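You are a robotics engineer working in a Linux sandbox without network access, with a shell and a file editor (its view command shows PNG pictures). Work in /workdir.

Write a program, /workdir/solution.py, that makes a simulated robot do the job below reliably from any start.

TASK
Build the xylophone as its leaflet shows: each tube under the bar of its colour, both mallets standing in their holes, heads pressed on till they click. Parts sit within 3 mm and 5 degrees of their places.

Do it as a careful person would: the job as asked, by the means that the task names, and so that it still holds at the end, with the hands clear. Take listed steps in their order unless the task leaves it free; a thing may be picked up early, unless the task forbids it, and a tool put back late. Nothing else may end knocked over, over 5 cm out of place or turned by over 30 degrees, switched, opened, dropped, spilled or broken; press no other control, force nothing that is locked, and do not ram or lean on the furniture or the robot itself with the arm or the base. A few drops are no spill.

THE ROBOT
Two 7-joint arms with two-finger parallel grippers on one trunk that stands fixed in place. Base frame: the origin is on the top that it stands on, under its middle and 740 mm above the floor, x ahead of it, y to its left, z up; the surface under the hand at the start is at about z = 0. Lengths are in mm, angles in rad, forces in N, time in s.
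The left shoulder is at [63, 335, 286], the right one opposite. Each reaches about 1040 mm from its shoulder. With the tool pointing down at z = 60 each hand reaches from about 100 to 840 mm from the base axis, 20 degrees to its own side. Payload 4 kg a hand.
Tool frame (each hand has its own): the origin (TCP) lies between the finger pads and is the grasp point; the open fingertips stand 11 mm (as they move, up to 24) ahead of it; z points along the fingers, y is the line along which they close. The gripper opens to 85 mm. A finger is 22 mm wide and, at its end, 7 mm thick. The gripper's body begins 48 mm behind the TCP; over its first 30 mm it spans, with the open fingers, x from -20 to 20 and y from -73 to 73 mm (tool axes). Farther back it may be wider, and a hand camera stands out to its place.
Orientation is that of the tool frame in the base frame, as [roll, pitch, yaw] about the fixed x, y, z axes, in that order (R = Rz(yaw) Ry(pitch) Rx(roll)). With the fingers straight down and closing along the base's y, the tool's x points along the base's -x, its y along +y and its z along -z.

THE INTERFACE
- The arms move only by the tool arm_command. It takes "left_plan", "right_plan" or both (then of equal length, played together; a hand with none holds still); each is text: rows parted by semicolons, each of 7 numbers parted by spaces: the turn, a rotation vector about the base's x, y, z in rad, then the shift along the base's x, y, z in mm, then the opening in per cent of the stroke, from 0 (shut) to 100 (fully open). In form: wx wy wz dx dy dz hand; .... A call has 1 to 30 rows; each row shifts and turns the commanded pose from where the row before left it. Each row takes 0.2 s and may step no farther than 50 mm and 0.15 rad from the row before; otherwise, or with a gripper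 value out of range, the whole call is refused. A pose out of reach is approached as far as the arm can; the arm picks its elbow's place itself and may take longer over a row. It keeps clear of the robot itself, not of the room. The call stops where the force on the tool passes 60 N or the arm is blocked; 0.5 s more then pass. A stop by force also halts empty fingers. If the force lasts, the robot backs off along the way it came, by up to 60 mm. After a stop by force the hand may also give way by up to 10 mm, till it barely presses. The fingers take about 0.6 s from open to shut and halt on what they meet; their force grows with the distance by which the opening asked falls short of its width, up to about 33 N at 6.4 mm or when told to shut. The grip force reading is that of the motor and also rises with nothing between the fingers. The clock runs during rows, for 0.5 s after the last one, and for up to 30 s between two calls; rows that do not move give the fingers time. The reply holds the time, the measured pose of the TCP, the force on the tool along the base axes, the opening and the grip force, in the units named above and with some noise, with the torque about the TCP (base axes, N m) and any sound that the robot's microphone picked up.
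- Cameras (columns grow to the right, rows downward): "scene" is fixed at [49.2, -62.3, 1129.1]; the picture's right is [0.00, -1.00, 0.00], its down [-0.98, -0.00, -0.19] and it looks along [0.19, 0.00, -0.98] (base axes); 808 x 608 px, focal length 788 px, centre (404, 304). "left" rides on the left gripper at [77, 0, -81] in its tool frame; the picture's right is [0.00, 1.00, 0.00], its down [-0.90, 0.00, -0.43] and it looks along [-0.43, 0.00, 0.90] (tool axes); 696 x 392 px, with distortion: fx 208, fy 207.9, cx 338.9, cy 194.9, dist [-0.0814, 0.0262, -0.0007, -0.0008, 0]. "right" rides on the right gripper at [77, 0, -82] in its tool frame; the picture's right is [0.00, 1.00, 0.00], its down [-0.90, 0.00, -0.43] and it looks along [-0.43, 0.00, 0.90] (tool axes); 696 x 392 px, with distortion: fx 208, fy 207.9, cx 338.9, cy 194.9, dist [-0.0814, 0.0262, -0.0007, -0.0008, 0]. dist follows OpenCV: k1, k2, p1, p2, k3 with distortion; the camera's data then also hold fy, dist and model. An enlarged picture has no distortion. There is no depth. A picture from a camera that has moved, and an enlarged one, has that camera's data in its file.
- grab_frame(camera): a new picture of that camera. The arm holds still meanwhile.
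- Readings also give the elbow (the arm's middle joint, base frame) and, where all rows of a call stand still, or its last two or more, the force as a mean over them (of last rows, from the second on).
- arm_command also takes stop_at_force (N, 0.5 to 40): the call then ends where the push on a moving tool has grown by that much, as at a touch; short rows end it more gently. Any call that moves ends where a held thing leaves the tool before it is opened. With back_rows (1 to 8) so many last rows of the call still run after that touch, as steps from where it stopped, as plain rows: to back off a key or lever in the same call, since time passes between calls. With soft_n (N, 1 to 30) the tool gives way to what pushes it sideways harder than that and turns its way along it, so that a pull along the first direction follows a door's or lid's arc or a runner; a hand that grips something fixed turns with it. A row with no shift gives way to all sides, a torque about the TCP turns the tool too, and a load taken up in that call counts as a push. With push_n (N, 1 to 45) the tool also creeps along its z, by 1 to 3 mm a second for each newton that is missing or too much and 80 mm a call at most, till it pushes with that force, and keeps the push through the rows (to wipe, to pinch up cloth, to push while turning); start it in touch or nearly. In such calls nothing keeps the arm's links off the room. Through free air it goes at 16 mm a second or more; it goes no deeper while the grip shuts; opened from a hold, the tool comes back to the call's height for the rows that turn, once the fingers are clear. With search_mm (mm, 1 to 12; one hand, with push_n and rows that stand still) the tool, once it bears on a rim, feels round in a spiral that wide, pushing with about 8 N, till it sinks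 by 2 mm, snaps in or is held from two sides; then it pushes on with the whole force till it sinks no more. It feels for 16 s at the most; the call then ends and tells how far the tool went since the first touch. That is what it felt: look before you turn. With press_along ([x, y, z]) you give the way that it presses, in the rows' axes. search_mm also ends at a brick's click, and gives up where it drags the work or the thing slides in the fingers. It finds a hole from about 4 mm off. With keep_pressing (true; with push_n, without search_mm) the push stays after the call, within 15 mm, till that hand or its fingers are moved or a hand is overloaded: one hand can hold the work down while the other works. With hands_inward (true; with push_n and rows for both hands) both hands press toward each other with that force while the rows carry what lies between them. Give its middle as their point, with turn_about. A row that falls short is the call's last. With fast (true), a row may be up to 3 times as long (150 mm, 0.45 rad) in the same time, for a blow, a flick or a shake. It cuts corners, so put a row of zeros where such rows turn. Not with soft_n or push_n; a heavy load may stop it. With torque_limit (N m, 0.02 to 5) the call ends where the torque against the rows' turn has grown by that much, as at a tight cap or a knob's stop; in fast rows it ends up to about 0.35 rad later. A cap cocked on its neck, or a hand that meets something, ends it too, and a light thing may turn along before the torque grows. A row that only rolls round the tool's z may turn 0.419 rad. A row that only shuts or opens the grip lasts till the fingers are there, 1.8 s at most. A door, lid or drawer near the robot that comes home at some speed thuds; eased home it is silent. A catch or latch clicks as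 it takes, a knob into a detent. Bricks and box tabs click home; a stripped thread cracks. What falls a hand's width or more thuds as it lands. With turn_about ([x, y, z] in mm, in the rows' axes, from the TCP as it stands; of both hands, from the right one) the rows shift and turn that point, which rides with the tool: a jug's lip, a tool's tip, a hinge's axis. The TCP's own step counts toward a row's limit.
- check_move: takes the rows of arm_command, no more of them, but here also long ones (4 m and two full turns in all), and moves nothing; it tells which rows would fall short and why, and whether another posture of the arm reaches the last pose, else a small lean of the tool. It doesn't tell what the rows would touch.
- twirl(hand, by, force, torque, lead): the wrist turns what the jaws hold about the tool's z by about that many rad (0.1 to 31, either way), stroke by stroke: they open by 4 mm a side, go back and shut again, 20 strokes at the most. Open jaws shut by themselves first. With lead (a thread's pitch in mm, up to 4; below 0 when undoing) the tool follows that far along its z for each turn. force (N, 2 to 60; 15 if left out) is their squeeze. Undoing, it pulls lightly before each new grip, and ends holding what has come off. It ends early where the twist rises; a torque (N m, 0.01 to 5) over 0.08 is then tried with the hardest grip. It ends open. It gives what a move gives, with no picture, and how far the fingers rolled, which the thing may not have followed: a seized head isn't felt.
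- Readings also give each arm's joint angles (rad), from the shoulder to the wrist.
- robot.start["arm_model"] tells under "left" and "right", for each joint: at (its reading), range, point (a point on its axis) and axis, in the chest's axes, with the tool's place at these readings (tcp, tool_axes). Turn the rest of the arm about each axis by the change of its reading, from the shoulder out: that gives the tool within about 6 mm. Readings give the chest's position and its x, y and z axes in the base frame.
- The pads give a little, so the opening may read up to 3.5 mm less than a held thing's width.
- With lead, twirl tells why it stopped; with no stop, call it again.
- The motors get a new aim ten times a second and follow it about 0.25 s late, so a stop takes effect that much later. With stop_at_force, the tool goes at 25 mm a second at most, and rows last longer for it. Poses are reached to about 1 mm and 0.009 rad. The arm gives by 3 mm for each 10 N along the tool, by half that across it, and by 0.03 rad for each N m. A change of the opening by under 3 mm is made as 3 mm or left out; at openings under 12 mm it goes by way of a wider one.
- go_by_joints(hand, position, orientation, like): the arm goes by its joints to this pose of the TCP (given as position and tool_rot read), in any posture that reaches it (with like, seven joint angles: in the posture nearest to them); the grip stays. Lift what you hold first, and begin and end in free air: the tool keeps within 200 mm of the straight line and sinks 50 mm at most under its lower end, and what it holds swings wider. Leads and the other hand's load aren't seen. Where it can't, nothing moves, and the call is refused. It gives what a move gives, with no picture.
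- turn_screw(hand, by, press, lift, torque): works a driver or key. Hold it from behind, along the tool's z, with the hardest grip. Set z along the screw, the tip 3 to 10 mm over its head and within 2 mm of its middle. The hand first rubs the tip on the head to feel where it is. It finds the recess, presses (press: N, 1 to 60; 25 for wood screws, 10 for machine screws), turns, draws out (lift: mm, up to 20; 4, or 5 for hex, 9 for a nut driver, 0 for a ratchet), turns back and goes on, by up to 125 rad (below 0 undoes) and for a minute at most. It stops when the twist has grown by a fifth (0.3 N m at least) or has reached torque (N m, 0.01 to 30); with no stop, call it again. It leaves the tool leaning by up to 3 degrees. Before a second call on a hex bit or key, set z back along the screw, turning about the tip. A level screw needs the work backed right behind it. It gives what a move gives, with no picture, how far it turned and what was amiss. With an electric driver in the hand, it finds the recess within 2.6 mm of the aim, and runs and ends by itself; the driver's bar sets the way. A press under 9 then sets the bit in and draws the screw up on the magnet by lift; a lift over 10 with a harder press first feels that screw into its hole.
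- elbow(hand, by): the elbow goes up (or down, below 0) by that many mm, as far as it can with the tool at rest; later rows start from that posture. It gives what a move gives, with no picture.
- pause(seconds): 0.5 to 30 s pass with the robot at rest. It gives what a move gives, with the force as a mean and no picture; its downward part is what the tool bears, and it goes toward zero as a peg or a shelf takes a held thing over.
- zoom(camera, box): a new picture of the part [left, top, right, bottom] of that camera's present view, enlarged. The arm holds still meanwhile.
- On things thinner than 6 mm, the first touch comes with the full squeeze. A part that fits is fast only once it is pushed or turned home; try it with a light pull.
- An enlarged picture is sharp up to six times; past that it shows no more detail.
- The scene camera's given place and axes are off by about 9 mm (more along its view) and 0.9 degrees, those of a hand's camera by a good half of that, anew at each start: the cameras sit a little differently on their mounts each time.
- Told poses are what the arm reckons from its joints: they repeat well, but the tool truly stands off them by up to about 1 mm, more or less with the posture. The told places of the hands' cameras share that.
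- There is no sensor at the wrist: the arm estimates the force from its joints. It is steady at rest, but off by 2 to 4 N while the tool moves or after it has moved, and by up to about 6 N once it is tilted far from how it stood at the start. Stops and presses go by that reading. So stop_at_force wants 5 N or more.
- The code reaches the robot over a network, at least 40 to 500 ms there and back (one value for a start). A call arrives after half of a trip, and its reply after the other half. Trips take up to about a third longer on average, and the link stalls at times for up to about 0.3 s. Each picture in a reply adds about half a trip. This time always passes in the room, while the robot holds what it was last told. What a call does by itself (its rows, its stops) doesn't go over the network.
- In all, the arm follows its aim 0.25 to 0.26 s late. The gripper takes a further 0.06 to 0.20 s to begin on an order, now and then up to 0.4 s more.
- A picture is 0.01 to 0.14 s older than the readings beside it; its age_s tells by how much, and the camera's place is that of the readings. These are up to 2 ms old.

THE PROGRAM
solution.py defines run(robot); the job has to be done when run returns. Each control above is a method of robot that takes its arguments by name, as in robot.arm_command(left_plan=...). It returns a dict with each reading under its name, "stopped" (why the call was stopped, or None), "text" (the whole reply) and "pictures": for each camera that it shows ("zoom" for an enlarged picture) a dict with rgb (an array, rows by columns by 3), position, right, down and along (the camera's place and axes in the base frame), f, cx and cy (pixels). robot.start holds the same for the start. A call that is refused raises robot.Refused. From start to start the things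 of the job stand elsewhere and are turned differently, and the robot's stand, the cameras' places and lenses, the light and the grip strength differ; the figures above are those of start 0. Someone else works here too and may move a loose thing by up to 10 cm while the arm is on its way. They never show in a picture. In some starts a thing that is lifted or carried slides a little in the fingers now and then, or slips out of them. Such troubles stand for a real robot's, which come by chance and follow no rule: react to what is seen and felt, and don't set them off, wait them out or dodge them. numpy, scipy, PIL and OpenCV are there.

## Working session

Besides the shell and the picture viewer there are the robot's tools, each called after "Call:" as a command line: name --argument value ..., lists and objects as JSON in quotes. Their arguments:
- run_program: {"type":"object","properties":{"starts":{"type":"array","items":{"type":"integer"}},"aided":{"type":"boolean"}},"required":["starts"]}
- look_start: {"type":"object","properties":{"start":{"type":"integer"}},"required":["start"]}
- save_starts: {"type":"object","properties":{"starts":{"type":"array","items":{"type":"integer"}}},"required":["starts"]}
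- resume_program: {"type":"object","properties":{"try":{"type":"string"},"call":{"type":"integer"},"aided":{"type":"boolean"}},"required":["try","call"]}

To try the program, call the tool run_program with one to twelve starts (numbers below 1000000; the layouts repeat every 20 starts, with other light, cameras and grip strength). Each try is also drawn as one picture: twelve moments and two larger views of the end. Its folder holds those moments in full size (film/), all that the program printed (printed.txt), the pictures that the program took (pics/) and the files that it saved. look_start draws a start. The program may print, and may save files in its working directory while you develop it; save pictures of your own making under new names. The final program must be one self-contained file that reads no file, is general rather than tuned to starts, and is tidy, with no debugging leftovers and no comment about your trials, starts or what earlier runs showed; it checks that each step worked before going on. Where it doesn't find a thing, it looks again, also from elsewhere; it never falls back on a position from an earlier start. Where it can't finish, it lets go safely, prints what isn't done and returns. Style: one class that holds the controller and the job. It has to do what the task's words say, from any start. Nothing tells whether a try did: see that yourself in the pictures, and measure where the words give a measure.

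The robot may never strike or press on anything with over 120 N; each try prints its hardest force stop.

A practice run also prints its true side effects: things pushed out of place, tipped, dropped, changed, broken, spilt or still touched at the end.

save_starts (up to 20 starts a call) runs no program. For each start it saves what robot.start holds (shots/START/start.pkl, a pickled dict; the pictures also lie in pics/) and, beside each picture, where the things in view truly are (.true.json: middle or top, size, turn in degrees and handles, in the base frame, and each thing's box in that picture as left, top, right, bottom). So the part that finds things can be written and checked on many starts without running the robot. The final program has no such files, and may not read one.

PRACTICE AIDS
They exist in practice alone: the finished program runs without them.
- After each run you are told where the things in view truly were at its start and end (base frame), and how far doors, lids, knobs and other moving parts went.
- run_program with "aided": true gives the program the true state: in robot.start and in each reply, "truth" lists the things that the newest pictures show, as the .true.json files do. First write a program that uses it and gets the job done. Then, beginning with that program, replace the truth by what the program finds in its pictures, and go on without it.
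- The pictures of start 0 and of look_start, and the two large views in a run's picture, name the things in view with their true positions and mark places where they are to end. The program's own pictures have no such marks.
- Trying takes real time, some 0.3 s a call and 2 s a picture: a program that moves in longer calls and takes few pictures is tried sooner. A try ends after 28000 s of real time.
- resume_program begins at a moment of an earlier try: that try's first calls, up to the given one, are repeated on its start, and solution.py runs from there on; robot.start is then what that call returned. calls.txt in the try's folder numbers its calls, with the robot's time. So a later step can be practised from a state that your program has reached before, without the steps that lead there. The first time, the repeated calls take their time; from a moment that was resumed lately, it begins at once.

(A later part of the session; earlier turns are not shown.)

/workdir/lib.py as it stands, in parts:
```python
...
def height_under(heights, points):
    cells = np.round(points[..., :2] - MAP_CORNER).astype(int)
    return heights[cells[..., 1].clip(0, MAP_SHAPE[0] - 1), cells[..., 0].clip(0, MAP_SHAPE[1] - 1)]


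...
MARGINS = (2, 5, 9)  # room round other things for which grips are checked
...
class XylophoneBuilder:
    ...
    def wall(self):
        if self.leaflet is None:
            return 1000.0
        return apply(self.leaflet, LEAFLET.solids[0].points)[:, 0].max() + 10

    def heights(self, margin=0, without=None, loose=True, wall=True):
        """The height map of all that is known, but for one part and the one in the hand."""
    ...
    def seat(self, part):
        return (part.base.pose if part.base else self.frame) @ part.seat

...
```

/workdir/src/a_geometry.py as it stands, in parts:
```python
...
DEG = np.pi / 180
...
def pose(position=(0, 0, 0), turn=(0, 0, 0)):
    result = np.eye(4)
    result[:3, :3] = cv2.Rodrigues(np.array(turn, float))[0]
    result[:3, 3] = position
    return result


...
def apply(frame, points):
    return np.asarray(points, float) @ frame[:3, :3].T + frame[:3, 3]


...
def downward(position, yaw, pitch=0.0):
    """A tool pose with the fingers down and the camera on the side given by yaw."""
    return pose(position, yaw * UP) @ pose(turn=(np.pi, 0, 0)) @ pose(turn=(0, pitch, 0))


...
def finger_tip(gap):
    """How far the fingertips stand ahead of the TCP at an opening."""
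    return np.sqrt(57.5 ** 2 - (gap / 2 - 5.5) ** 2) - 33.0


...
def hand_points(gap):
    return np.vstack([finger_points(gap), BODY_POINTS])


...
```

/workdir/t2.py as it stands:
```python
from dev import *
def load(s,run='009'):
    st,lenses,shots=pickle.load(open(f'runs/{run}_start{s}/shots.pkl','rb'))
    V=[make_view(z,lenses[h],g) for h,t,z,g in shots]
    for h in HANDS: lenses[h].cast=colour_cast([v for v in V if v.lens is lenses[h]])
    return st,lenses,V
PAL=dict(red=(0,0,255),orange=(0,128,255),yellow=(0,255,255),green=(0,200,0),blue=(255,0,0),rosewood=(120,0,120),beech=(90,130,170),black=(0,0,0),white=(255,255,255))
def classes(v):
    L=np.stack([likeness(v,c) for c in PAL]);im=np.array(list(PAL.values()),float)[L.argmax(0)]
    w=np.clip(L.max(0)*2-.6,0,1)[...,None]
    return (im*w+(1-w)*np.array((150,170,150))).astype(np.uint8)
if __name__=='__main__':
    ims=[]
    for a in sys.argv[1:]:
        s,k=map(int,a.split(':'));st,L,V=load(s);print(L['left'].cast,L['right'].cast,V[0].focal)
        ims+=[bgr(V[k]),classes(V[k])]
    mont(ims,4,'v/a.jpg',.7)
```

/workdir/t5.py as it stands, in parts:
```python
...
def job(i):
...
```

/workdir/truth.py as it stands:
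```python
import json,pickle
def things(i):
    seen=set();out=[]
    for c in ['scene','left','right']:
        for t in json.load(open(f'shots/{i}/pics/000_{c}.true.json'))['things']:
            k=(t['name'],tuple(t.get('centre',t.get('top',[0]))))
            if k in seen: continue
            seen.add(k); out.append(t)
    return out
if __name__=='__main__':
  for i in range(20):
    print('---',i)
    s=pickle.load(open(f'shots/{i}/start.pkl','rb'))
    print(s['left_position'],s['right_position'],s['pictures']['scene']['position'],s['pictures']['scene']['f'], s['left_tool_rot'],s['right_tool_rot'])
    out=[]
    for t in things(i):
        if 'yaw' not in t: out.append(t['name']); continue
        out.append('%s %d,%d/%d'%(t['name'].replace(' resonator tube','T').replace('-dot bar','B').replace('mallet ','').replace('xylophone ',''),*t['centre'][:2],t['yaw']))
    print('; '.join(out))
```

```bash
        _log('fit',who,model.kind,'view%d'%v.index,'at',r[:3,3].round(1),'d',d[:3].round(3),d[3:].round(1),'agree %.2f %.2f'%agreement(v,model,r,heights))
    return r
_mc=mount_correction
def mount_correction(*a):
    r=_mc(*a);_log('mount',difference(np.eye(4),r[0]),r[1]);return r
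class _Robot:
    def __init__(s,r): s.r=r;s.start=r.start;s.Refused=r.Refused;s.n=0;s.truth={}
    def __getattr__(s,n):
        def call(**k):
            s.n+=1
            r=getattr(s.r,n)(**k);h=_J[0].hand
            for t in r.get('truth') or []:
                if isinstance(t,dict) and 'centre' in t and ('tube' in t['name'] or 'bar' in t['name'] or 'xylophone f' in t['name'] or 'mallet' in t['name']):
                    key=(t['name'],tuple(t['centre']),t.get('tilt'))
                    if key not in s.truth and s.n>8 and n=='zoom': _log('   TRUE',t['name'],t['centre'],t.get('yaw'),t.get('tilt'))
                    if n=='zoom': s.truth[key]=1
            if h+'_position' in r and n!='zoom':
                x=[l for l in r['text'].split('\n') if l and not l.startswith(('left','right','chest','clock'))]
                _log('#%d'%s.n,n[:3],h[0],len(k.get(h+'_plan','').split(';')),{a:b for a,b in k.items() if not a.endswith('plan') and n=='arm_command'} or '',r[h+'_position'],'F',r[h+'_wrist_force'],'gap',r[h+'_finger_gap'],r['stopped'] or '',' | '.join(x)[:300])
            if n=='check_move' and 'every row' not in r['text']: _log('check',r['text'][:400].replace('\n',' | '))
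            return r
        return call
def run(robot):
    t0=_time.time();j=XylophoneBuilder(_Robot(robot));_J[0]=j
    try: j.build()
    except Exception: _tb.print_exc(file=_LOG);print('CRASH',_tb.format_exc()[-300:])
    _log('end',_time.time()-t0,_time.process_time(),len(_VIEWS))
    _pk.dump((_VIEWS,_FITS),open('views.pkl','wb'))
EOF
cat > build.sh <<'EOF'
#!/bin/bash
cd /workdir; cat src/*.py > lib.py
if [ "$1" = final ]; then cp lib.py solution.py; else cat lib.py harness.py > solution.py; fi
EOF
./build.sh
cat > t5.py <<'EOF'
from t2 import *
from truth import things
FR={0:(378,-110),1:(378,-10),2:(378,-10),3:(328,-410),4:(328,40),5:(378,-10),6:(378,-110),7:(328,-60),8:(328,-310),9:(378,-110),10:(378,-10),11:(328,-360),12:(378,-110),13:(378,-10),14:(228,-460),15:(328,-60),16:(378,-360),17:(378,-10),18:(328,-360),19:(378,-10)}
def tname(m): return {'tube':f'{m.colour} resonator tube','bar':f'{m.colour}-dot bar','stick':'mallet stick','head':'mallet head'}[m.kind]
def job(i):
    j=XylophoneBuilder(Record(start=pickle.load(open(f'shots/{i}/start.pkl','rb'))));T=things(i)
    fr=[t['centre'][:2] for t in T if t['name']=='xylophone frame'];j.frame=pose((*(fr[0] if fr else FR[i]),0))
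    lf=[t for t in T if t['name']=='xylophone leaflet']
    j.leaflet=pose((*lf[0]['centre'][:2],0),(lf[0]['yaw']+90)*DEG*UP)@pose((-96.5,0,0)) if lf else j.frame@pose((130,0,0))
    for l in j.lenses.values(): l.sure=True
    for p in j.parts:
        t=[t for t in T if t['name']==tname(p.model)][0];T.remove(t);c=np.array(t['centre'][:2]+[0]);y=(t['yaw']+90)*DEG
        p.pose=pose(c+19*UP,y*UP)@pose(turn=(0,90*DEG,0))@pose((0,0,-85)) if p.model.kind=='stick' else pose(c,y*UP)
    j.find_rest();return j
if __name__=='__main__':
  for i in map(int,sys.argv[1:]):
    j=job(i);out=[];t0=time.time()
    for p in j.parts:
        pl=j.plan(p);n=p.model.colour[0]+p.model.kind[0]
        if pl is None: out.append(n+' NONE')
        else:
            j.hand=pl.hand;tilt=np.linalg.norm(tilt_and_spin(pl.take.tool)[0])/DEG
            out.append('%s %s%.1f'%(n,pl.hand[0],pl.cost)+(' t%d'%round(tilt) if tilt>1 and p.model.kind!='stick' else '')+(' d%d'%pl.seating.drop if pl.seating.drop else ''))
        p.pose=j.seat(p);p.seated=True
    print(i,'; '.join(out),round(time.time()-t0))
EOF
python t5.py 0 1 2 3 4 5 6 7 8 9 > /tmp/a.txt & python t5.py 10 11 12 13 14 15 16 17 18 19 > /tmp/b.txt; wait; cat /tmp/a.txt /tmp/b.txt
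```

```text
0 rt r1.3 t12 d4; ot l1.0 d4; yt l1.1 d4; gt l1.6 d9; bt r2.3 d15; rb r2.9 t20; ob r4.9 t20 d6; yb l2.8 d6; gb l2.4 d6; bb l2.3 d6; bs r1.6; bs r1.0; wh r0.1; wh r0.0 10
1 rt r1.0 d4; ot r2.6 t25 d9; yt r1.0 d4; gt r1.7 d9; bt l2.3 d15; rb l0.1; ob NONE; yb l2.3 d6; gb l2.7 d6; bb l2.3 d6; bs r1.5; bs r1.0; wh r0.5; wh l0.6 9
2 rt l0.6 d4; ot l0.5 d4; yt l1.1 d4; gt l2.0 d9; bt l1.8 d15; rb l0.4 t20; ob l2.4 d6; yb l2.3 d6; gb l2.3 d6; bb l2.3 d6; bs r1.5; bs r1.0; wh r0.4 t12; wh NONE 8
3 rt r1.3 t12 d4; ot r1.8 t12 d4; yt r1.3 t12 d4; gt r2.9 t25 d15; bt r1.9 d15; rb r0.4 t20; ob l5.1 t20 d6; yb r3.0 d6; gb r2.4 d6; bb r2.3 d6; bs NONE; bs NONE; wh r0.0; wh r0.3 9
4 rt r1.0 d4; ot r0.6 d4; yt r1.0 d4; gt r1.6 d9; bt r1.8 d15; rb l0.9; ob r2.9 d6; yb l2.8 d6; gb l3.0 t20 d6; bb l2.7 t20 d6; bs r2.6; bs r1.7; wh r0.5 t12; wh l0.6 8
5 rt r1.0 d4; ot r0.5 d4; yt r1.0 d4; gt l2.1 d9; bt r2.3 d15; rb l0.8; ob l2.3 d6; yb l2.3 d6; gb l2.7 t20 d6; bb l2.3 d6; bs r1.6; bs r1.1; wh r0.2; wh l0.6 9
6 rt r1.1 d4; ot r0.5 d4; yt r1.0 d4; gt l2.1 d9; bt l1.8 d15; rb l1.3; ob l3.6 d6; yb l3.1 d6; gb l2.3 d6; bb l2.4 d6; bs r1.7; bs r1.2; wh r0.1; wh r0.2 10
7 rt r1.0 d4; ot r2.5 t25 d9; yt l1.5 d4; gt l1.9 d9; bt r2.7 t12 d15; rb l0.6; ob l2.4 d6; yb l2.3 d6; gb l3.5 t20 d6; bb r2.9 d6; bs r1.0; bs r1.0; wh l0.8; wh l0.4 11
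8 rt r1.1 d4; ot r0.8 d4; yt r1.5 t12 d4; gt r3.2 t25 d15; bt r2.1 t12 d15; rb r1.5; ob l3.6 t20 d6; yb r3.0 d6; gb r2.5 d6; bb r2.5 d6; bs r1.0; bs r1.0; wh r0.0; wh r0.1 10
9 rt r1.1 d4; ot r2.8 t40 d9; yt r1.0 d4; gt r1.8 d9; bt r2.5 t25 d15; rb r0.1; ob r2.4 d6; yb l3.1 d6; gb l3.1 d6; bb l2.4 d6; bs r1.6; bs r1.1; wh r1.1 t40; wh r0.4 t12 11
10 rt r1.0 d4; ot r0.5 d4; yt r1.0 d4; gt r1.6 d9; bt r2.1 d15; rb l1.4; ob NONE; yb r3.0 d6; gb r2.7 d6; bb l2.8 d6; bs r1.6; bs r1.1; wh r0.2; wh r0.1 9
11 rt r1.2 d4; ot r1.8 t12 d4; yt r1.6 t12 d4; gt r2.0 d9; bt r2.0 d15; rb r0.5; ob NONE; yb r2.6 d6; gb r2.5 d6; bb r2.4 d6; bs r1.1; bs r1.2; wh r0.2; wh r0.0 10
12 rt l0.5 d4; ot r2.3 t12 d4; yt l1.8 d4; gt l1.6 d9; bt r2.3 d15; rb r0.9; ob r4.2 t20 d6; yb l2.8 d6; gb l2.3 d6; bb l2.3 d6; bs r1.7; bs r1.2; wh r0.7; wh r0.0 9
13 rt l0.9 d4; ot l0.5 d4; yt l1.0 d4; gt l1.6 d9; bt r2.4 d15; rb l0.5; ob r2.8 d6; yb l2.9 d6; gb l2.7 t20 d6; bb l2.5 d6; bs NONE; bs NONE; wh l0.4; wh l0.1 9
14 rt r2.2 t12 d4; ot r2.1 t12 d4; yt r2.5 t25 d15; gt r2.3 t12 d15; bt r2.5 t25 d15; rb r3.1 t20; ob NONE; yb r2.7 t20 d6; gb r2.7 t20 d6; bb r2.8 t20 d6; bs r1.1; bs r1.3; wh r0.1; wh r0.1 11
15 rt r1.0 d4; ot r3.0 t40 d9; yt r1.5 t12 d4; gt l2.1 d9; bt r2.3 d15; rb r0.9; ob NONE; yb l3.2 t20 d6; gb l2.7 t20 d6; bb l2.7 t20 d6; bs r1.6; bs r1.2; wh r0.8 t25; wh l0.6 10
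16 rt l1.6 t12 d4; ot r1.1 d4; yt r1.1 d4; gt r1.7 d9; bt r2.1 t12 d15; rb r1.4; ob l7.2 t20 d6; yb r2.8 d6; gb r2.3 d6; bb r2.3 d6; bs r1.3; bs r1.6; wh r0.0; wh r2.6 t55 11
17 rt r1.0 d4; ot r0.5 d4; yt r1.0 d4; gt l2.3 d9; bt l2.0 d15; rb l0.0; ob r2.9 d6; yb l3.6 t20 d6; gb l2.3 d6; bb l2.5 d6; bs r1.6; bs r1.1; wh r0.0; wh r0.0 8
18 rt r1.3 t12 d4; ot r0.9 d4; yt r1.5 t12 d4; gt r2.0 d9; bt r2.1 d15; rb r1.0; ob NONE; yb r2.6 d6; gb r2.5 d6; bb r2.5 d6; bs r1.4; bs r1.3; wh r0.3; wh r0.5 8
19 rt l0.5 d4; ot l0.5 d4; yt l1.1 d4; gt l1.9 d9; bt l1.8 d15; rb l0.5; ob NONE; yb l2.6 d6; gb r2.9 d6; bb l2.8 d6; bs NONE; bs r2.1; wh r0.0; wh r0.7 t25 8
```

```bash
cd /workdir && cat > t6.py <<'EOF'
from t5 import *
for i in map(int,sys.argv[1:]):
    j=job(i)
    for p in j.parts[:5]: p.pose=j.seat(p);p.seated=True
    p=j.parts[6];maps=[j.heights(m,without=p) for m in MARGINS];print(i,p.pose[:2,3]-j.frame[:2,3],j.wall())
    for x in (0,55,-55,72,-72):
      out=[]
      for pitch in (0,-20,20,-40,40,-55,55):
        g=downward((x,0,3+6*np.cos(pitch*DEG)+11*abs(np.sin(pitch*DEG))),0,pitch*DEG)@pose((0,0,6-finger_tip(28)))
        pts=apply(p.pose@g,hand_points(35));h=pts[:,2]-height_under(maps[0],pts);k=h.argmin()
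        out.append('%d:%s'%(pitch,'ok' if h[k]>.8 else '%d@%s'%(height_under(maps[0],pts[k]),hand_points(35)[k].astype(int).tolist())))
      print('  ',x,' '.join(out).replace(', ',','))
EOF
python t6.py 1 10 15 18
```

```text
1 [ 14. 182.] 737.1503079344213
   0 0:76@[-9,45,-15] -20:76@[5,45,-15] 20:76@[-9,43,-11] -40:76@[15,48,-24] 40:76@[-9,43,-11] -55:274@[48,0,-350] 55:94@[-15,56,-48]
   55 0:76@[-9,47,-19] -20:ok 20:76@[-9,47,-19] -40:109@[98,-17,-100] 40:76@[-15,46,-23] -55:1000@[47,-2,-302] 55:76@[-15,46,-23]
   -55 0:76@[0,41,-7] -20:76@[9,43,-11] 20:76@[-9,41,-7] -40:76@[9,43,-11] 40:76@[-9,41,-7] -55:76@[9,43,-11] 55:76@[-9,41,-7]
   72 0:ok -20:109@[101,-17,-106] 20:76@[-15,49,-24] -40:1000@[48,0,-350] 40:76@[-15,46,-23] -55:1000@[47,-2,-286] 55:76@[-15,46,-23]
   -72 0:76@[0,41,-7] -20:76@[9,41,-7] 20:76@[-1,41,-7] -40:76@[9,43,-11] 40:76@[9,41,-7] -55:76@[9,43,-11] 55:ok
10 [-15. 188.] 738.5
   0 0:76@[-15,49,-24] -20:76@[5,53,-32] 20:76@[-15,49,-24] -40:76@[12,56,-40] 40:94@[-15,55,-42] -55:76@[12,56,-40] 55:94@[-5,56,-40]
   55 0:76@[-12,56,-40] -20:76@[-10,58,-44] 20:76@[-12,53,-32] -40:65@[101,0,-106] 40:76@[-15,52,-33] -55:1000@[47,-2,-342] 55:76@[-12,52,-28]
   -55 0:76@[0,45,-15] -20:76@[9,47,-19] 20:76@[15,45,-23] -40:76@[15,50,-24] 40:ok -55:76@[15,50,-24] 55:ok
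   72 0:76@[-12,58,-44] -20:12@[9,-28,17] 20:76@[-12,56,-40] -40:87@[101,3,-106] 40:76@[-15,54,-37] -55:1000@[47,-2,-326] 55:76@[-12,53,-32]
   -72 0:76@[15,48,-24] -20:76@[9,45,-15] 20:ok -40:76@[15,48,-24] 40:ok -55:76@[15,48,-24] 55:ok
15 [ 21. 179.] 672.1503079344213
   0 0:76@[0,41,-7] -20:76@[9,43,-11] 20:76@[-9,41,-7] -40:76@[9,43,-11] 40:76@[-9,41,-7] -55:1000@[47,-2,-342] 55:113@[-15,66,-70]
   55 0:76@[-15,44,-23] -20:109@[101,-17,-106] 20:76@[-9,43,-11] -40:1000@[47,-2,-342] 40:76@[-9,43,-11] -55:1000@[47,-2,-278] 55:76@[-9,43,-11]
   -55 0:76@[-9,39,-3] -20:76@[9,39,-3] 20:94@[-15,49,-24] -40:76@[9,39,-3] 40:76@[-9,37,0] -55:76@[9,41,-7] 55:76@[-9,37,0]
   72 0:ok -20:131@[98,11,-100] 20:94@[-15,55,-42] -40:1000@[47,-2,-318] 40:94@[-12,53,-32] -55:1000@[47,-1,-261] 55:94@[-10,53,-32]
   -72 0:76@[-9,37,0] -20:76@[9,39,-3] 20:76@[-9,37,0] -40:76@[9,39,-3] 40:76@[-5,37,0] -55:76@[9,39,-3] 55:76@[-1,37,0]
18 [ 20. 185.] 661.0
   0 0:76@[0,47,-19] -20:76@[9,47,-19] 20:76@[-15,49,-24] -40:76@[15,48,-24] 40:76@[-15,49,-24] -55:1000@[47,-2,-334] 55:94@[-15,60,-54]
   55 0:76@[-9,47,-19] -20:120@[98,-17,-100] 20:76@[-9,47,-19] -40:1000@[47,-2,-326] 40:76@[-15,49,-24] -55:1000@[47,-1,-261] 55:76@[-15,49,-24]
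   -55 0:76@[-9,49,-23] -20:76@[15,48,-24] 20:76@[-15,49,-24] -40:76@[15,48,-24] 40:76@[-1,49,-23] -55:76@[15,48,-24] 55:76@[9,49,-23]
   72 0:ok -20:142@[98,-17,-100] 20:76@[-15,46,-23] -40:1000@[47,-2,-302] 40:76@[-15,49,-24] -55:1000@[46,-2,-243] 55:76@[-15,49,-24]
   -72 0:76@[-9,49,-23] -20:76@[15,48,-24] 20:76@[3,49,-23] -40:76@[15,48,-24] 40:ok -55:76@[15,48,-24] 55:ok
```

```bash
cd /workdir && ls && wc -l src/*.py harness.py && cat build.sh && cat src/a_geometry.py src/b_models.py
```

```text
ba0.pkl
build.sh
col.py
collect.py
dev.py
harness.py
lib.py
mont.py
old
pics
rect.py
runs
shots
solution.py
src
start0
t1.py
t2.py
t3.py
t4.py
t5.py
t6.py
truth.py
v
view.py
  198 src/a_geometry.py
  117 src/b_models.py
  212 src/c_vision.py
   32 src/d_map.py
   73 src/d_search.py
  153 src/e_paths.py
  477 src/f_job.py
   68 harness.py
 1330 total
#!/bin/bash
cd /workdir; cat src/*.py > lib.py
if [ "$1" = final ]; then cp lib.py solution.py; else cat lib.py harness.py > solution.py; fi
"""Builds the xylophone of the leaflet: tubes, bars, mallet sticks, mallet heads.

Every thing is a model of convex solids and flat circles. The same models serve to find
the things in the hand cameras' pictures, to measure a part between the fingers, and to
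draw the height map on which grips and ways are checked. Lengths are in mm, angles in
rad, and a pose is a 4 x 4 matrix.
"""
from functools import lru_cache
from itertools import product
from types import SimpleNamespace as Record

import cv2
import numpy as np
from scipy.ndimage import maximum_filter1d
from scipy.optimize import least_squares
from scipy.spatial import ConvexHull
from scipy.spatial.transform import Rotation

DEG = np.pi / 180
UP = np.array([0.0, 0.0, 1.0])
HANDS = ("left", "right")


# ---------------------------------------------------------------- geometry

def pose(position=(0, 0, 0), turn=(0, 0, 0)):
    result = np.eye(4)
    result[:3, :3] = cv2.Rodrigues(np.array(turn, float))[0]
    result[:3, 3] = position
    return result


def pose_from_axes(position, x, y, z):
    result = pose(position)
    result[:3, :3] = Rotation.from_matrix(np.column_stack([x, y, z])).as_matrix()
    return result


def inverse(frame):
    return np.linalg.inv(frame)


def apply(frame, points):
    return np.asarray(points, float) @ frame[:3, :3].T + frame[:3, 3]


def raised(frame, height):
    return pose(height * UP) @ frame


def difference(start, end):
    """The turn and the shift, in base axes, that lead from one pose to another."""
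    turn = Rotation.from_matrix(end[:3, :3] @ start[:3, :3].T).as_rotvec()
    return np.r_[turn, end[:3, 3] - start[:3, 3]]


def nudged(frame, step, pivot=None):
    """The pose turned about a pivot (by default its origin) and shifted, in base axes."""
    pivot = frame[:3, 3] if pivot is None else pivot
    return pose(pivot + step[3:], step[:3]) @ pose(-pivot) @ frame


def unit(vector):
    return vector / np.linalg.norm(vector, axis=-1, keepdims=True)


def downward(position, yaw, pitch=0.0):
    """A tool pose with the fingers down and the camera on the side given by yaw."""
    return pose(position, yaw * UP) @ pose(turn=(np.pi, 0, 0)) @ pose(turn=(0, pitch, 0))


def circle(radius, centre=(0, 0, 0), count=48):
    angles = np.linspace(0, 2 * np.pi, count, endpoint=False)
    return radius * np.column_stack([np.cos(angles), np.sin(angles), 0 * angles]) + centre


def lathe(*profile, count=48):
    return np.vstack([circle(radius, (0, 0, z), count) for radius, z in profile])


def block(xs, ys, zs):
    return np.array(list(product(xs, ys, zs)), float)


def prism(xs, corners):
    return np.array([(x, y, z) for x in xs for y, z in corners], float)


def skin(solids, spacing):
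    """Points spread over the surface of convex solids."""
    points = []
    for solid in solids:
        for a, b, c in solid[ConvexHull(solid).simplices]:
            count = int(np.linalg.norm([a - b, b - c, c - a], axis=1).max() / spacing) + 1
            i, j = np.triu_indices(count + 1)
            points.append(a + np.outer(i, b - a) / count + np.outer(j - i, c - a) / count)
    points = np.vstack(points)
    corners = np.vstack(solids)
    kept = np.unique(np.round(points / (0.6 * spacing)), axis=0, return_index=True)[1]
    return np.vstack([points[kept], corners])


# ---------------------------------------------------------------- the hand and the arm

STROKE = 85.0
PAD_HALF_WIDTH = 11.0


def finger_tip(gap):
    """How far the fingertips stand ahead of the TCP at an opening."""
    return np.sqrt(57.5 ** 2 - (gap / 2 - 5.5) ** 2) - 33.0


@lru_cache(maxsize=None)
def finger_solids(gap):
    y, tip = gap / 2, finger_tip(gap)
    knuckle = -88 + 0.3 * (STROKE - gap)
    side = [
        block((-11, 11), (y, y + 7.5), (tip - 38, tip)),
        prism((-9, 9), [(y + 5, tip - 5), (y + 12.5, tip - 6), (y + 32, tip - 47),
                        (y + 2, tip - 47)]),
        prism((-15, 15), [(y + 21, tip - 45), (y + 33, tip - 48), (69, knuckle),
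                          (64, knuckle - 8), (30, -88)]),
        prism((-20, 20), [(y + 1, tip - 38), (y + 14, tip - 40), (20, -80), (6, -78)]),
    ]
    return side + [solid * (1, -1, 1) for solid in side]


HAND_BODY = [
    prism((-20, 20), [(-22, -47), (22, -47), (43, -78), (-43, -78), (38, -95), (-38, -95)]),
    lathe((30, -84), (40, -96), (40, -250), (48, -270), (48, -350), count=12),
    block((-59, -30), (-19, 19), (-118, -75)),
    prism((-17, 17), [(60, -87), (84, -75), (101, -106), (77, -119), (35, -126), (35, -112)]
          )[:, [1, 0, 2]],
    block((25, 73), (-47, 47), (-168, -134)),
]
BODY_POINTS = skin(HAND_BODY, 9)


@lru_cache(maxsize=None)
def finger_points(gap):
    return skin(finger_solids(gap), 5)


def hand_points(gap):
    return np.vstack([finger_points(gap), BODY_POINTS])


def read_arm(start, hand):
    """The arm's joints in the base frame, from the model that the robot gives."""
    model = start["arm_model"][hand]
    chest = pose_from_axes(start["chest position"], *start["chest axes"])
    return Record(at=np.array(model["at"]), range=np.array(model["range"]),
                  points=apply(chest, model["point"]),
                  axes=unit(np.array(model["axis"]) @ chest[:3, :3].T),
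                  tool=chest @ pose_from_axes(model["tcp"], *model["tool_axes"]))


def forward(arm, angles):
    """The tool's pose, and each joint's point and axis, at these joint angles."""
    link, points, axes = np.eye(4), [], []
    for point, axis, angle in zip(arm.points, arm.axes, angles - arm.at):
        points.append(apply(link, point))
        axes.append(link[:3, :3] @ axis)
        joint = pose(point, angle * axis)
        joint[:3, 3] -= joint[:3, :3] @ point
        link = link @ joint
    return link @ arm.tool, np.array(points), np.array(axes)


def posture(arm, target):
    """Joint angles that reach a pose with the elbow up and room to spare, or None."""
    wrist = apply(target, (0, 0, -310)) - arm.points[1]
    if not 265 < np.linalg.norm(wrist) < 722:
        return None
    heading = np.arctan2(wrist[1], wrist[0]) * arm.axes[0, 2]
    free = [0, 1, 3, 4, 5, 6]
    for swivel in (0, 0.5, -0.5, 1, -1):
        angles = np.array([heading + swivel, 0.4, swivel, 1.6, 0, 1.1, 0])
        for _ in range(25):
            tool, points, axes = forward(arm, angles)
            error = difference(tool, target) / (1, 1, 1, 300, 300, 300)
            if np.abs(error).max() < 2e-3:
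                break
            slopes = np.hstack([axes, np.cross(axes, tool[:3, 3] - points) / 300])[free]
            step = np.linalg.solve(slopes @ slopes.T + 2e-3 * np.eye(6), slopes @ error)
            angles[free] += step * min(1, 0.8 / np.abs(step).max())
        else:
            continue
        if np.cos(angles[4]) < -0.5:
            angles[4:] = angles[4] + np.pi, -angles[5], angles[6] + np.pi
        angles = (angles + np.pi) % (2 * np.pi) - np.pi
        spare = np.minimum(angles - arm.range[:, 0], arm.range[:, 1] - angles)
        if (spare > (0.2, 0.1, 0.1, 0.04, 0.2, 0.06, 0.15)).all() and points[3, 2] > 340:
            return angles
    return None




# ---------------------------------------------------------------- the things

NOTES = ("red", "orange", "yellow", "green", "blue")
TUBE_HEIGHTS = (75, 66, 58, 48, 42)
BAR_LENGTHS = (190, 179, 168, 157, 146)
RING_PLACES = (105, 63, 21, -21, -63)
MALLET_HOLES = ((32, -115), (-32, -115))
PIN_SHARE = 0.276
PLATE_TOP, RAIL_TOP, PIN_TOP = 76.0, 94.0, 113.0
COLLAR, BAR_THICKNESS, HEAD_HEIGHT = 12.0, 12.0, 23.0
STICK_LENGTH, HANDLE_LENGTH = 170.0, 70.0
HOLE_DEPTH, SOCKET_DEPTH = 50.0, 14.0


def solid(points, colour=None):
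    return Record(points=points, colour=colour)


def mark(points, colour=None, outside=False):
    """A flat outline, anticlockwise from the side that shows, and the colour that it bounds."""
    return Record(points=points, colour=colour, outside=outside)


def tube_model(colour, height):
    neck = height - COLLAR
    return Record(
        kind="tube", name=f"{colour} tube", colour=colour, height=height, width=30.0,
        solids=[solid(lathe((14, neck), (15, neck + 1), (15, height - 1), (14, height)), colour),
                solid(lathe((10.5, 0), (12, 2), (12, neck)))],
        marks=[mark(circle(11.2, (0, 0, height)), "dark")])


def bar_model(colour, length):
    top = BAR_THICKNESS
    holes = [mark(circle(3.2, (x, 0, top)), "dark") for x in PIN_SHARE * np.array([-length, length])]
    return Record(
        kind="bar", name=f"{colour} bar", colour=colour, height=top, width=28.0,
        solids=[solid(block((-length / 2, length / 2), (-14, 14), (0, top)), "rosewood")],
        marks=[mark(circle(7.5, (0, 0, top)), colour)] + holes)


def stick_model():
    end = STICK_LENGTH
    return Record(
        kind="stick", name="mallet stick", colour="black", height=end, width=7.0,
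        solids=[solid(lathe((4, 0), (5.5, 2), (5.5, HANDLE_LENGTH)), "black"),
                solid(lathe((3.5, HANDLE_LENGTH), (3.5, end - 2), (2.3, end)))],
        marks=[])


def head_model():
    top = HEAD_HEIGHT
    return Record(
        kind="head", name="mallet head", colour="white", height=top, width=25.0,
        solids=[solid(lathe((11, 0), (12.5, 2), (12.5, top - 3), (10, top)))],
        marks=[mark(circle(11.8, (0, 0, top - 1)), "white")])


def frame_model():
    solids = [solid(block((-65, 65), (-135, 135), (0, PLATE_TOP)), "beech")]
    marks = [mark(circle(6.25, (x, y, PLATE_TOP)), "dark") for x, y in MALLET_HOLES]
    for colour, y in zip(NOTES, RING_PLACES):
        marks += [mark(circle(19, (0, y, PLATE_TOP)), colour),
                  mark(circle(14.66, (0, y, PLATE_TOP)), colour, outside=True)]
    for side in (-1, 1):
        pins = np.array([(side * PIN_SHARE * length, y, 0)
                         for length, y in zip(BAR_LENGTHS, RING_PLACES)])
        along = unit(pins[0] - pins[-1])
        across = 5.5 * np.cross(along, UP)
        first, last = pins[0] + 20 * along, pins[-1] - 20 * along
        strip = np.array([first + across, first - across, last - across, last + across])
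        marks.append(mark(strip + RAIL_TOP * UP, "black"))
        solids.append(solid(np.vstack([strip + PLATE_TOP * UP, strip + RAIL_TOP * UP])))
        solids += [solid(lathe((2.5, RAIL_TOP), (2.5, PIN_TOP), count=8) + pin) for pin in pins]
    return Record(kind="frame", name="frame", solids=solids, marks=marks)


def rest_model():
    beams = [solid(block((x - 5, x + 5), (-42, 42), (0, 21))) for x in (-52, 52)]
    return Record(kind="rest", solids=[solid(block((-60, 60), (-42, 42), (0, 5)))] + beams)


def leaflet_model():
    """The leaning sheet, with its origin in the middle of its foot."""
    sheet = np.array([(x, y, z) for x, z in ((0, 2), (193, 265)) for y in (-210, 210)], float)
    return Record(kind="leaflet", solids=[solid(sheet, "white")], marks=[])


FRAME, REST, LEAFLET = frame_model(), rest_model(), leaflet_model()
LEAFLET_STEPS = [block((x, 200), (-210, 210), (0, 1.37 * (x + 8))) for x in range(0, 193, 8)]


def kit():
    """The parts in the leaflet's order, each with its seat and how deep it goes in there."""
    def part(model, seat, depth, base=None):
        return Record(model=model, seat=pose(seat), depth=depth, base=base, pose=None,
                      seated=False, failures=[])

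    tubes = [part(tube_model(colour, height), (0, y, PLATE_TOP + COLLAR - height), height - COLLAR)
             for colour, height, y in zip(NOTES, TUBE_HEIGHTS, RING_PLACES)]
    bars = [part(bar_model(colour, length), (0, y, RAIL_TOP), PIN_TOP - RAIL_TOP)
            for colour, length, y in zip(NOTES, BAR_LENGTHS, RING_PLACES)]
    stick, head = stick_model(), head_model()
    sticks = [part(stick, (x, y, PLATE_TOP - HOLE_DEPTH), HOLE_DEPTH) for x, y in MALLET_HOLES]
    heads = [part(head, (0, 0, STICK_LENGTH - SOCKET_DEPTH), SOCKET_DEPTH, base) for base in sticks]
    return tubes, bars, sticks, heads


def placed_solids(model, placed):
    return [apply(placed, part.points) for part in model.solids]


def middle_of(model, placed):
    """The middle of a part's first solid."""
    return apply(placed, model.solids[0].points.mean(axis=0))
```

```bash
cd /workdir && cat src/c_vision.py src/d_map.py src/d_search.py
```

```text
# ---------------------------------------------------------------- pictures

TABLE_TINT = (0.13, 0.25)

# Each colour is a region in r = log(R/G), y = log(G/B) and the log of the relative
# brightness v; its terms are all positive inside the region.
COLOUR_RULES = {
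    "red": lambda r, y, v: (r - 0.45, 0.1 + 0.35 * r - y, y + 0.2),
    "orange": lambda r, y, v: (r - 0.42, r - 0.22 - 0.4 * y, y - 0.1 - 0.35 * r),
    "yellow": lambda r, y, v: (y - 0.35 - r, r + 0.1, y - 0.52),
    "green": lambda r, y, v: (-0.1 - r, y),
    "blue": lambda r, y, v: (0.1 - r, -0.22 - y),
    "rosewood": lambda r, y, v: (r - y + 0.02, r - 0.06, y + 0.25, (0.1 - v) / 3),
    "beech": lambda r, y, v: (r - 0.23, y - 0.6 * r, 0.35 + r - y),
    "black": lambda r, y, v: (0.14 - r, r + 0.3, 0.16 - y, y + 0.35, (-0.3 - v) / 3),
    "white": lambda r, y, v: (0.2 - 0.5 * r - y, 0.16 - r, r + 0.15, y + 0.2, (v + 0.8) / 3),
}


def tints(image):
    logs = np.log(cv2.GaussianBlur(image, (0, 0), 1.0) + 6)
    return logs[..., 0] - logs[..., 1], logs[..., 1] - logs[..., 2], logs.mean(axis=2)


def colour_cast(views):
    """How far a camera shifts the tints, judged by the commonest one: the table's."""
    samples = np.hstack([np.reshape(tints(view.image[::4, ::4])[:2], (2, -1)) for view in views]).T
    mode = np.median(samples, axis=0)
    for radius in (0.15, 0.1, 0.06, 0.06):
        mode = np.median(samples[np.linalg.norm(samples - mode, axis=1) < radius], axis=0)
    return mode - TABLE_TINT


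def make_view(picture, lens, gap):
    """A picture with its camera's corrected pose and a mask of what the fingers leave free."""
    told = pose_from_axes(picture["position"], picture["right"], picture["down"], picture["along"])
    view = Record(image=cv2.GaussianBlur(picture["rgb"].astype(np.float32), (0, 0), 0.7),
                  told=told, camera=told @ lens.correction, tool=told @ inverse(lens.mount),
                  focal=picture["f"], middle=np.array([picture["cx"], picture["cy"]]) - 0.5,
                  lens=lens, likeness={})
    view.free = np.zeros(view.image.shape[:2], np.float32)
    view.free[3:-3, 3:-3] = 1
    return masked(view, [apply(view.tool, points) for points in finger_solids(round(gap))])


def masked(view, solids):
    """The view without what these solids hide."""
    free = view.free.copy()
    for points in solids:
        hull = cv2.convexHull(project(view, points).astype(np.int32))
        cv2.fillConvexPoly(free, hull, 0)
        cv2.polylines(free, [hull], True, 0, int(view.focal / 40))
    return Record(**{**vars(view), "free": free})


def project(view, points):
    seen = (points - view.camera[:3, 3]) @ view.camera[:3, :3]
    return view.focal * seen[..., :2] / np.maximum(seen[..., 2:], 5) + view.middle


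def on_level(view, pixels, height):
    """Where the rays through these pixels meet a level plane."""
    rays = np.insert((pixels - view.middle) / view.focal, 2, 1, axis=-1) @ view.camera[:3, :3].T
    eye = view.camera[:3, 3]
    return eye + rays * (height - eye[2]) / np.minimum(rays[..., 2:], -0.05)


def sample(image, pixels):
    grid = np.atleast_3d(pixels.T).T.astype(np.float32) if pixels.ndim == 2 else pixels
    values = cv2.remap(image, grid.astype(np.float32), None, cv2.INTER_LINEAR)
    return values.reshape(pixels.shape[:-1] + image.shape[2:])


def likeness(view, colour):
    """For each pixel, from 0 to 1, how well it has a colour."""
    if colour not in view.likeness:
        r, y, v = tints(view.image)
        v = v - np.percentile(v[::4, ::4], 65)
        if colour == "dark":
            values = -v / 1.4
        else:
            terms = COLOUR_RULES[colour](r - view.lens.cast[0], y - view.lens.cast[1], v)
            values = 0.5 + 0.5 * np.tanh(np.min(terms, axis=0) / 0.07)
        view.likeness[colour] = values.astype(np.float32)
    return view.likeness[colour]


def contour(view, model, placed, heights=None):
    """Points on the model's edges that a view should show, with outward normals in pixels."""
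    drawn = [part for part in model.solids if model.kind != "frame" or part.colour]
    shapes = [project(view, apply(placed, part.points)).astype(np.float32) for part in drawn]
    orders = [cv2.convexHull(shape, returnPoints=False).ravel() for shape in shapes]
    loops = [(part.points[order], part.colour, 1, part) for part, order in zip(drawn, orders)]
    for part in model.marks:
        if cv2.contourArea(project(view, apply(placed, part.points)).astype(np.float32), True) < 0:
            loops.append((part.points, part.colour, 1 if part.outside else -1, None))
    found = []
    for corners, colour, sense, owner in loops:
        corners = np.vstack([corners, corners[:1]])
        steps = np.diff(project(view, apply(placed, corners)), axis=0)
        run = np.r_[0, np.cumsum(np.linalg.norm(steps, axis=1) + 1e-6)]
        count = int(np.clip(run[-1] / 6, 12, 160))
        at = np.interp((np.arange(count) + 0.5) * run[-1] / count, run, np.arange(len(run)))
        edge = at.astype(int)
        points = corners[edge] + (at - edge)[:, None] * (corners[edge + 1] - corners[edge])
        pixels = project(view, apply(placed, points))
        kept = np.ones(count, bool)
        for part, shape, order in zip(drawn, shapes, orders):
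            if owner is not None and part is not owner:
                kept &= ~within(shape[order], pixels)
        normals = sense * unit(steps[edge][:, ::-1] * (1, -1) + 1e-9)
        weights = np.full(count, (1 if colour else 0.5) / np.sqrt(count))
        columns = points, pixels, normals, np.full(count, colour or ""), weights
        found.append([column[kept] for column in columns])
    points, pixels, normals, colours, weights = (np.concatenate(column) for column in zip(*found))
    shown = sample(view.free, pixels) > 0.99
    if heights is not None:
        shown &= in_sight(heights, apply(placed, points), view.camera[:3, 3])
    return Record(points=points[shown], pixels=pixels[shown], normals=normals[shown],
                  colours=colours[shown], weights=weights[shown],
                  share=weights[shown].sum() / weights.sum())


def within(polygon, pixels):
    sides = np.roll(polygon, -1, axis=0) - polygon
    offsets = pixels[:, None] - polygon
    left = sides[:, 0] * offsets[..., 1] - sides[:, 1] * offsets[..., 0]
    return (left > -1.5 * np.linalg.norm(sides, axis=1)).all(axis=1)


def across(edges, offsets):
    return edges.pixels[:, None] + edges.normals[:, None] * np.asarray(offsets)[:, None]


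def colour_profiles(view, edges, offsets):
    """For each edge point, the likeness of its own colour along its normal."""
    lines = across(edges, offsets)
    profiles = np.zeros(lines.shape[:2])
    for colour in set(edges.colours) - {""}:
        own = edges.colours == colour
        profiles[own] = sample(likeness(view, colour), lines[own])
    return profiles


def find_edges(view, edges, reach, by_colour):
    """For each edge point, the offset in pixels of the picture's edge, and its strength."""
    offsets = np.linspace(-reach, reach, 2 * int(max(reach / 1.2, 6)) + 1)
    if by_colour:
        steps = (colour_profiles(view, edges, offsets - 2) - colour_profiles(view, edges, offsets + 2))
    else:
        inner, outer = (sample(view.image, across(edges, offsets + side)) for side in (-1, 1))
        steps = 4 * np.linalg.norm(inner - outer, axis=2) / (np.linalg.norm(inner + outer, axis=2) + 150)
    steps *= sample(view.free, across(edges, offsets))
    best = np.argmax(steps * np.exp(-0.5 * (offsets / reach) ** 2), axis=1).clip(1, len(offsets) - 2)
    before, peak, after = (steps[np.arange(len(best)), best + k] for k in (-1, 0, 1))
    bend = np.minimum(before - 2 * peak + after, -1e-6)
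    shift = np.clip(0.5 * (before - after) / bend, -1, 1) * (offsets[1] - offsets[0])
    strength = np.clip(peak / 0.5 - 0.2 if by_colour else peak / 0.12 - 0.3, 0, 1)
    return offsets[best] + shift, strength * (np.abs(offsets[best] + shift) < 0.95 * reach)


def fit(views, model, guess, spread, reach, heights=None, axes=None):
    """The pose at which a model's edges lie on those of the pictures.

    The guess may be off by `spread`: three turns and three shifts in the frame `axes`.
    Edges are sought up to `reach` mm from it, first by colour and at last by contrast.
    """
    axes = pose(guess[:3, 3]) if axes is None else axes
    spread, state = np.asarray(spread, float), np.zeros(6)
    rest = inverse(axes) @ guess
    scales = [view.focal / np.linalg.norm(guess[:3, 3] - view.camera[:3, 3]) for view in views]
    stages = [reach, reach, reach / 2, reach / 4, 0, 0]
    for stage in stages:
        placed = axes @ pose(state[3:], state[:3]) @ rest
        slopes, gaps, weights = [], [], []
        for view, scale in zip(views, scales):
            edges = contour(view, model, placed, heights)
            if len(edges.points) < 8:
                continue
            width = max(stage * scale, 4) if stage else 3
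            gap, strength = find_edges(view, edges, width, by_colour=stage > 0)
            moved = [project(view, apply(axes @ pose(s[3:], s[:3]) @ rest, edges.points))
                     for s in state + 1e-4 * np.eye(6)]
            slopes.append(((moved - edges.pixels) * edges.normals).sum(axis=2).T / 1e-4 / width)
            gaps.append(gap / width)
            weights.append(strength)
        if not gaps:
            break
        slopes, gaps, weights = np.vstack(slopes) * spread, np.hstack(gaps), np.hstack(weights)
        step = np.zeros(6)
        for tolerance in (1, 0.5, 0.3, 0.2):
            trust = 3 * weights / (1 + ((gaps - slopes @ step) / tolerance) ** 2)
            step = np.linalg.solve((slopes.T * trust) @ slopes + np.eye(6),
                                   (slopes.T * trust) @ gaps - state / spread)
        state = state + step * spread
    return axes @ pose(state[3:], state[:3]) @ rest


def agreement(view, model, placed, heights=None):
    """How well a picture bears out a pose (0 to 1), and what share of the edges it can show."""
    edges = contour(view, model, placed, heights)
    if len(edges.points) < 12:
        return 0.0, 0.0
    depth = max(2.5, 1.2 * view.focal / np.linalg.norm(placed[:3, 3] - view.camera[:3, 3]))
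    inside, outside = colour_profiles(view, edges, (-depth, depth)).T
    gap, strength = find_edges(view, edges, depth + 1, by_colour=False)
    sharp = strength * (np.abs(gap) < 0.7 * depth)
    step = np.clip((inside - outside) / 0.45, -1, 1)
    support = np.where(edges.colours == "", sharp, 0.6 * step + 0.4 * sharp * (step > -0.2))
    return float(np.average(support, weights=edges.weights)), edges.share


# ---------------------------------------------------------------- the height map

MAP_CORNER = np.array([-350.0, -1200.0])
MAP_SHAPE = (2200, 1400)


def height_map(solids, margin=0):
    """The height of the highest solid over each square millimetre, widened by a margin."""
    heights = np.zeros(MAP_SHAPE, np.float32)
    for points in sorted(solids, key=lambda points: points[:, 2].max()):
        hull = cv2.convexHull(np.round(points[:, :2] - MAP_CORNER).astype(np.int32))
        top = float(points[:, 2].max())
        cv2.fillConvexPoly(heights, hull, top)
        if margin:
            cv2.polylines(heights, [hull], True, top, 2 * margin)
    return heights


def height_under(heights, points):
    cells = np.round(points[..., :2] - MAP_CORNER).astype(int)
    return heights[cells[..., 1].clip(0, MAP_SHAPE[0] - 1), cells[..., 0].clip(0, MAP_SHAPE[1] - 1)]


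def headroom(heights, points):
    return float((points[:, 2] - height_under(heights, points)).min())


def in_sight(heights, points, eye):
    rays = points[:, None] + unit(eye - points)[:, None] * np.geomspace(4, 220, 40)[:, None]
    return (rays[..., 2] > height_under(heights, rays) - 1).all(axis=1)


# ---------------------------------------------------------------- finding things

LEVEL = (1e-4, 1e-4, 0.3, 25, 25, 1)


def blobs(view, colour, area, height):
    """The middles, on a level plane, of the patches of a colour whose area is in a range."""
    middles = []
    for threshold in (0.4, 0.85):
        mask = ((likeness(view, colour) > threshold) & (view.free > 0)).astype(np.uint8)
        _, _, sizes, pixels = cv2.connectedComponentsWithStats(mask)
        for size, pixel in zip(sizes[1:, cv2.CC_STAT_AREA], pixels[1:]):
            middle = on_level(view, pixel, height)
            depth = (middle - view.camera[:3, 3]) @ view.camera[:3, 2]
            if (area[0] < size * (depth / view.focal) ** 2 < area[1]
                    and all(np.linalg.norm(middle - other) > 5 for other in middles)):
                middles.append(middle)
    return middles


def frame_guesses(view):
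    """Frame poses at which two coloured patches are rings, or the dots of bars over them."""
    for height in (PLATE_TOP, RAIL_TOP + BAR_THICKNESS):
        patches = [(place, middle) for colour, place in zip(NOTES, RING_PLACES)
                   for middle in blobs(view, colour, (70, 1100), height)]
        for (first, start), (second, end) in product(patches, patches):
            if first > second + 50 and abs(np.linalg.norm(start - end) / (first - second) - 1) < 0.08:
                along = unit(start - end)
                yield pose_from_axes((start - first * along) * (1, 1, 0), np.cross(along, UP), along, UP)


def resting_ways(model):
    """How a part may rest: its pose with the middle of a patch at the origin, and that patch."""
    def way(point, height, turn, colour, area, spread=LEVEL):
        return Record(pose=pose(height * UP, turn) @ pose(-np.array(point, float)), height=height,
                      colour=colour, area=area, spread=spread)

    if model.kind == "bar":
        return [way((0, 0, BAR_THICKNESS), BAR_THICKNESS, (0, 0, 0), model.colour, (60, 400))]
    if model.kind == "stick":
        return [way((0, 0, HANDLE_LENGTH / 2), 19, (0, 90 * DEG, 0), "black", (350, 1400))]
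    top = (0, 0, model.height)
    colour = "dark" if model.kind == "tube" else "white"
    return [way(top, model.height, (0, 0, 0), colour, (200, 900), (1e-4, 1e-4, 1e-4, 25, 25, 1))]


def cover(view, model, placed):
    """How well the inside of a model's first solid has its colour."""
    part = model.solids[0]
    middle = part.points.mean(axis=0)
    core = np.vstack([middle + share * (part.points - middle) for share in (0.3, 0.55, 0.8)])
    return sample(likeness(view, part.colour or model.colour), project(view, apply(placed, core))).mean()


def sightings(view, model, heights):
    """The poses at which a picture may show a part, each with how well it does."""
    found = []
    for way in resting_ways(model):
        for middle in blobs(view, way.colour, way.area, way.height):
            if not in_sight(heights, middle[None], view.camera[:3, 3])[0]:
                continue
            options = [pose(middle * (1, 1, 0), yaw * UP) for yaw in np.arange(0, 180, 7.5) * DEG]
            best = max(options if way.spread[2] > 0.01 else options[:1],
                       key=lambda option: cover(view, model, option @ way.pose))
            if cover(view, model, best @ way.pose) < 0.3:
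                continue
            for turn in (0, np.pi) if model.kind == "stick" else (0,):
                placed = fit([view], model, best @ pose(turn=turn * UP) @ way.pose, way.spread, 10,
                             heights, pose(middle))
                found.append((*agreement(view, model, placed, heights), placed))
    return found
```

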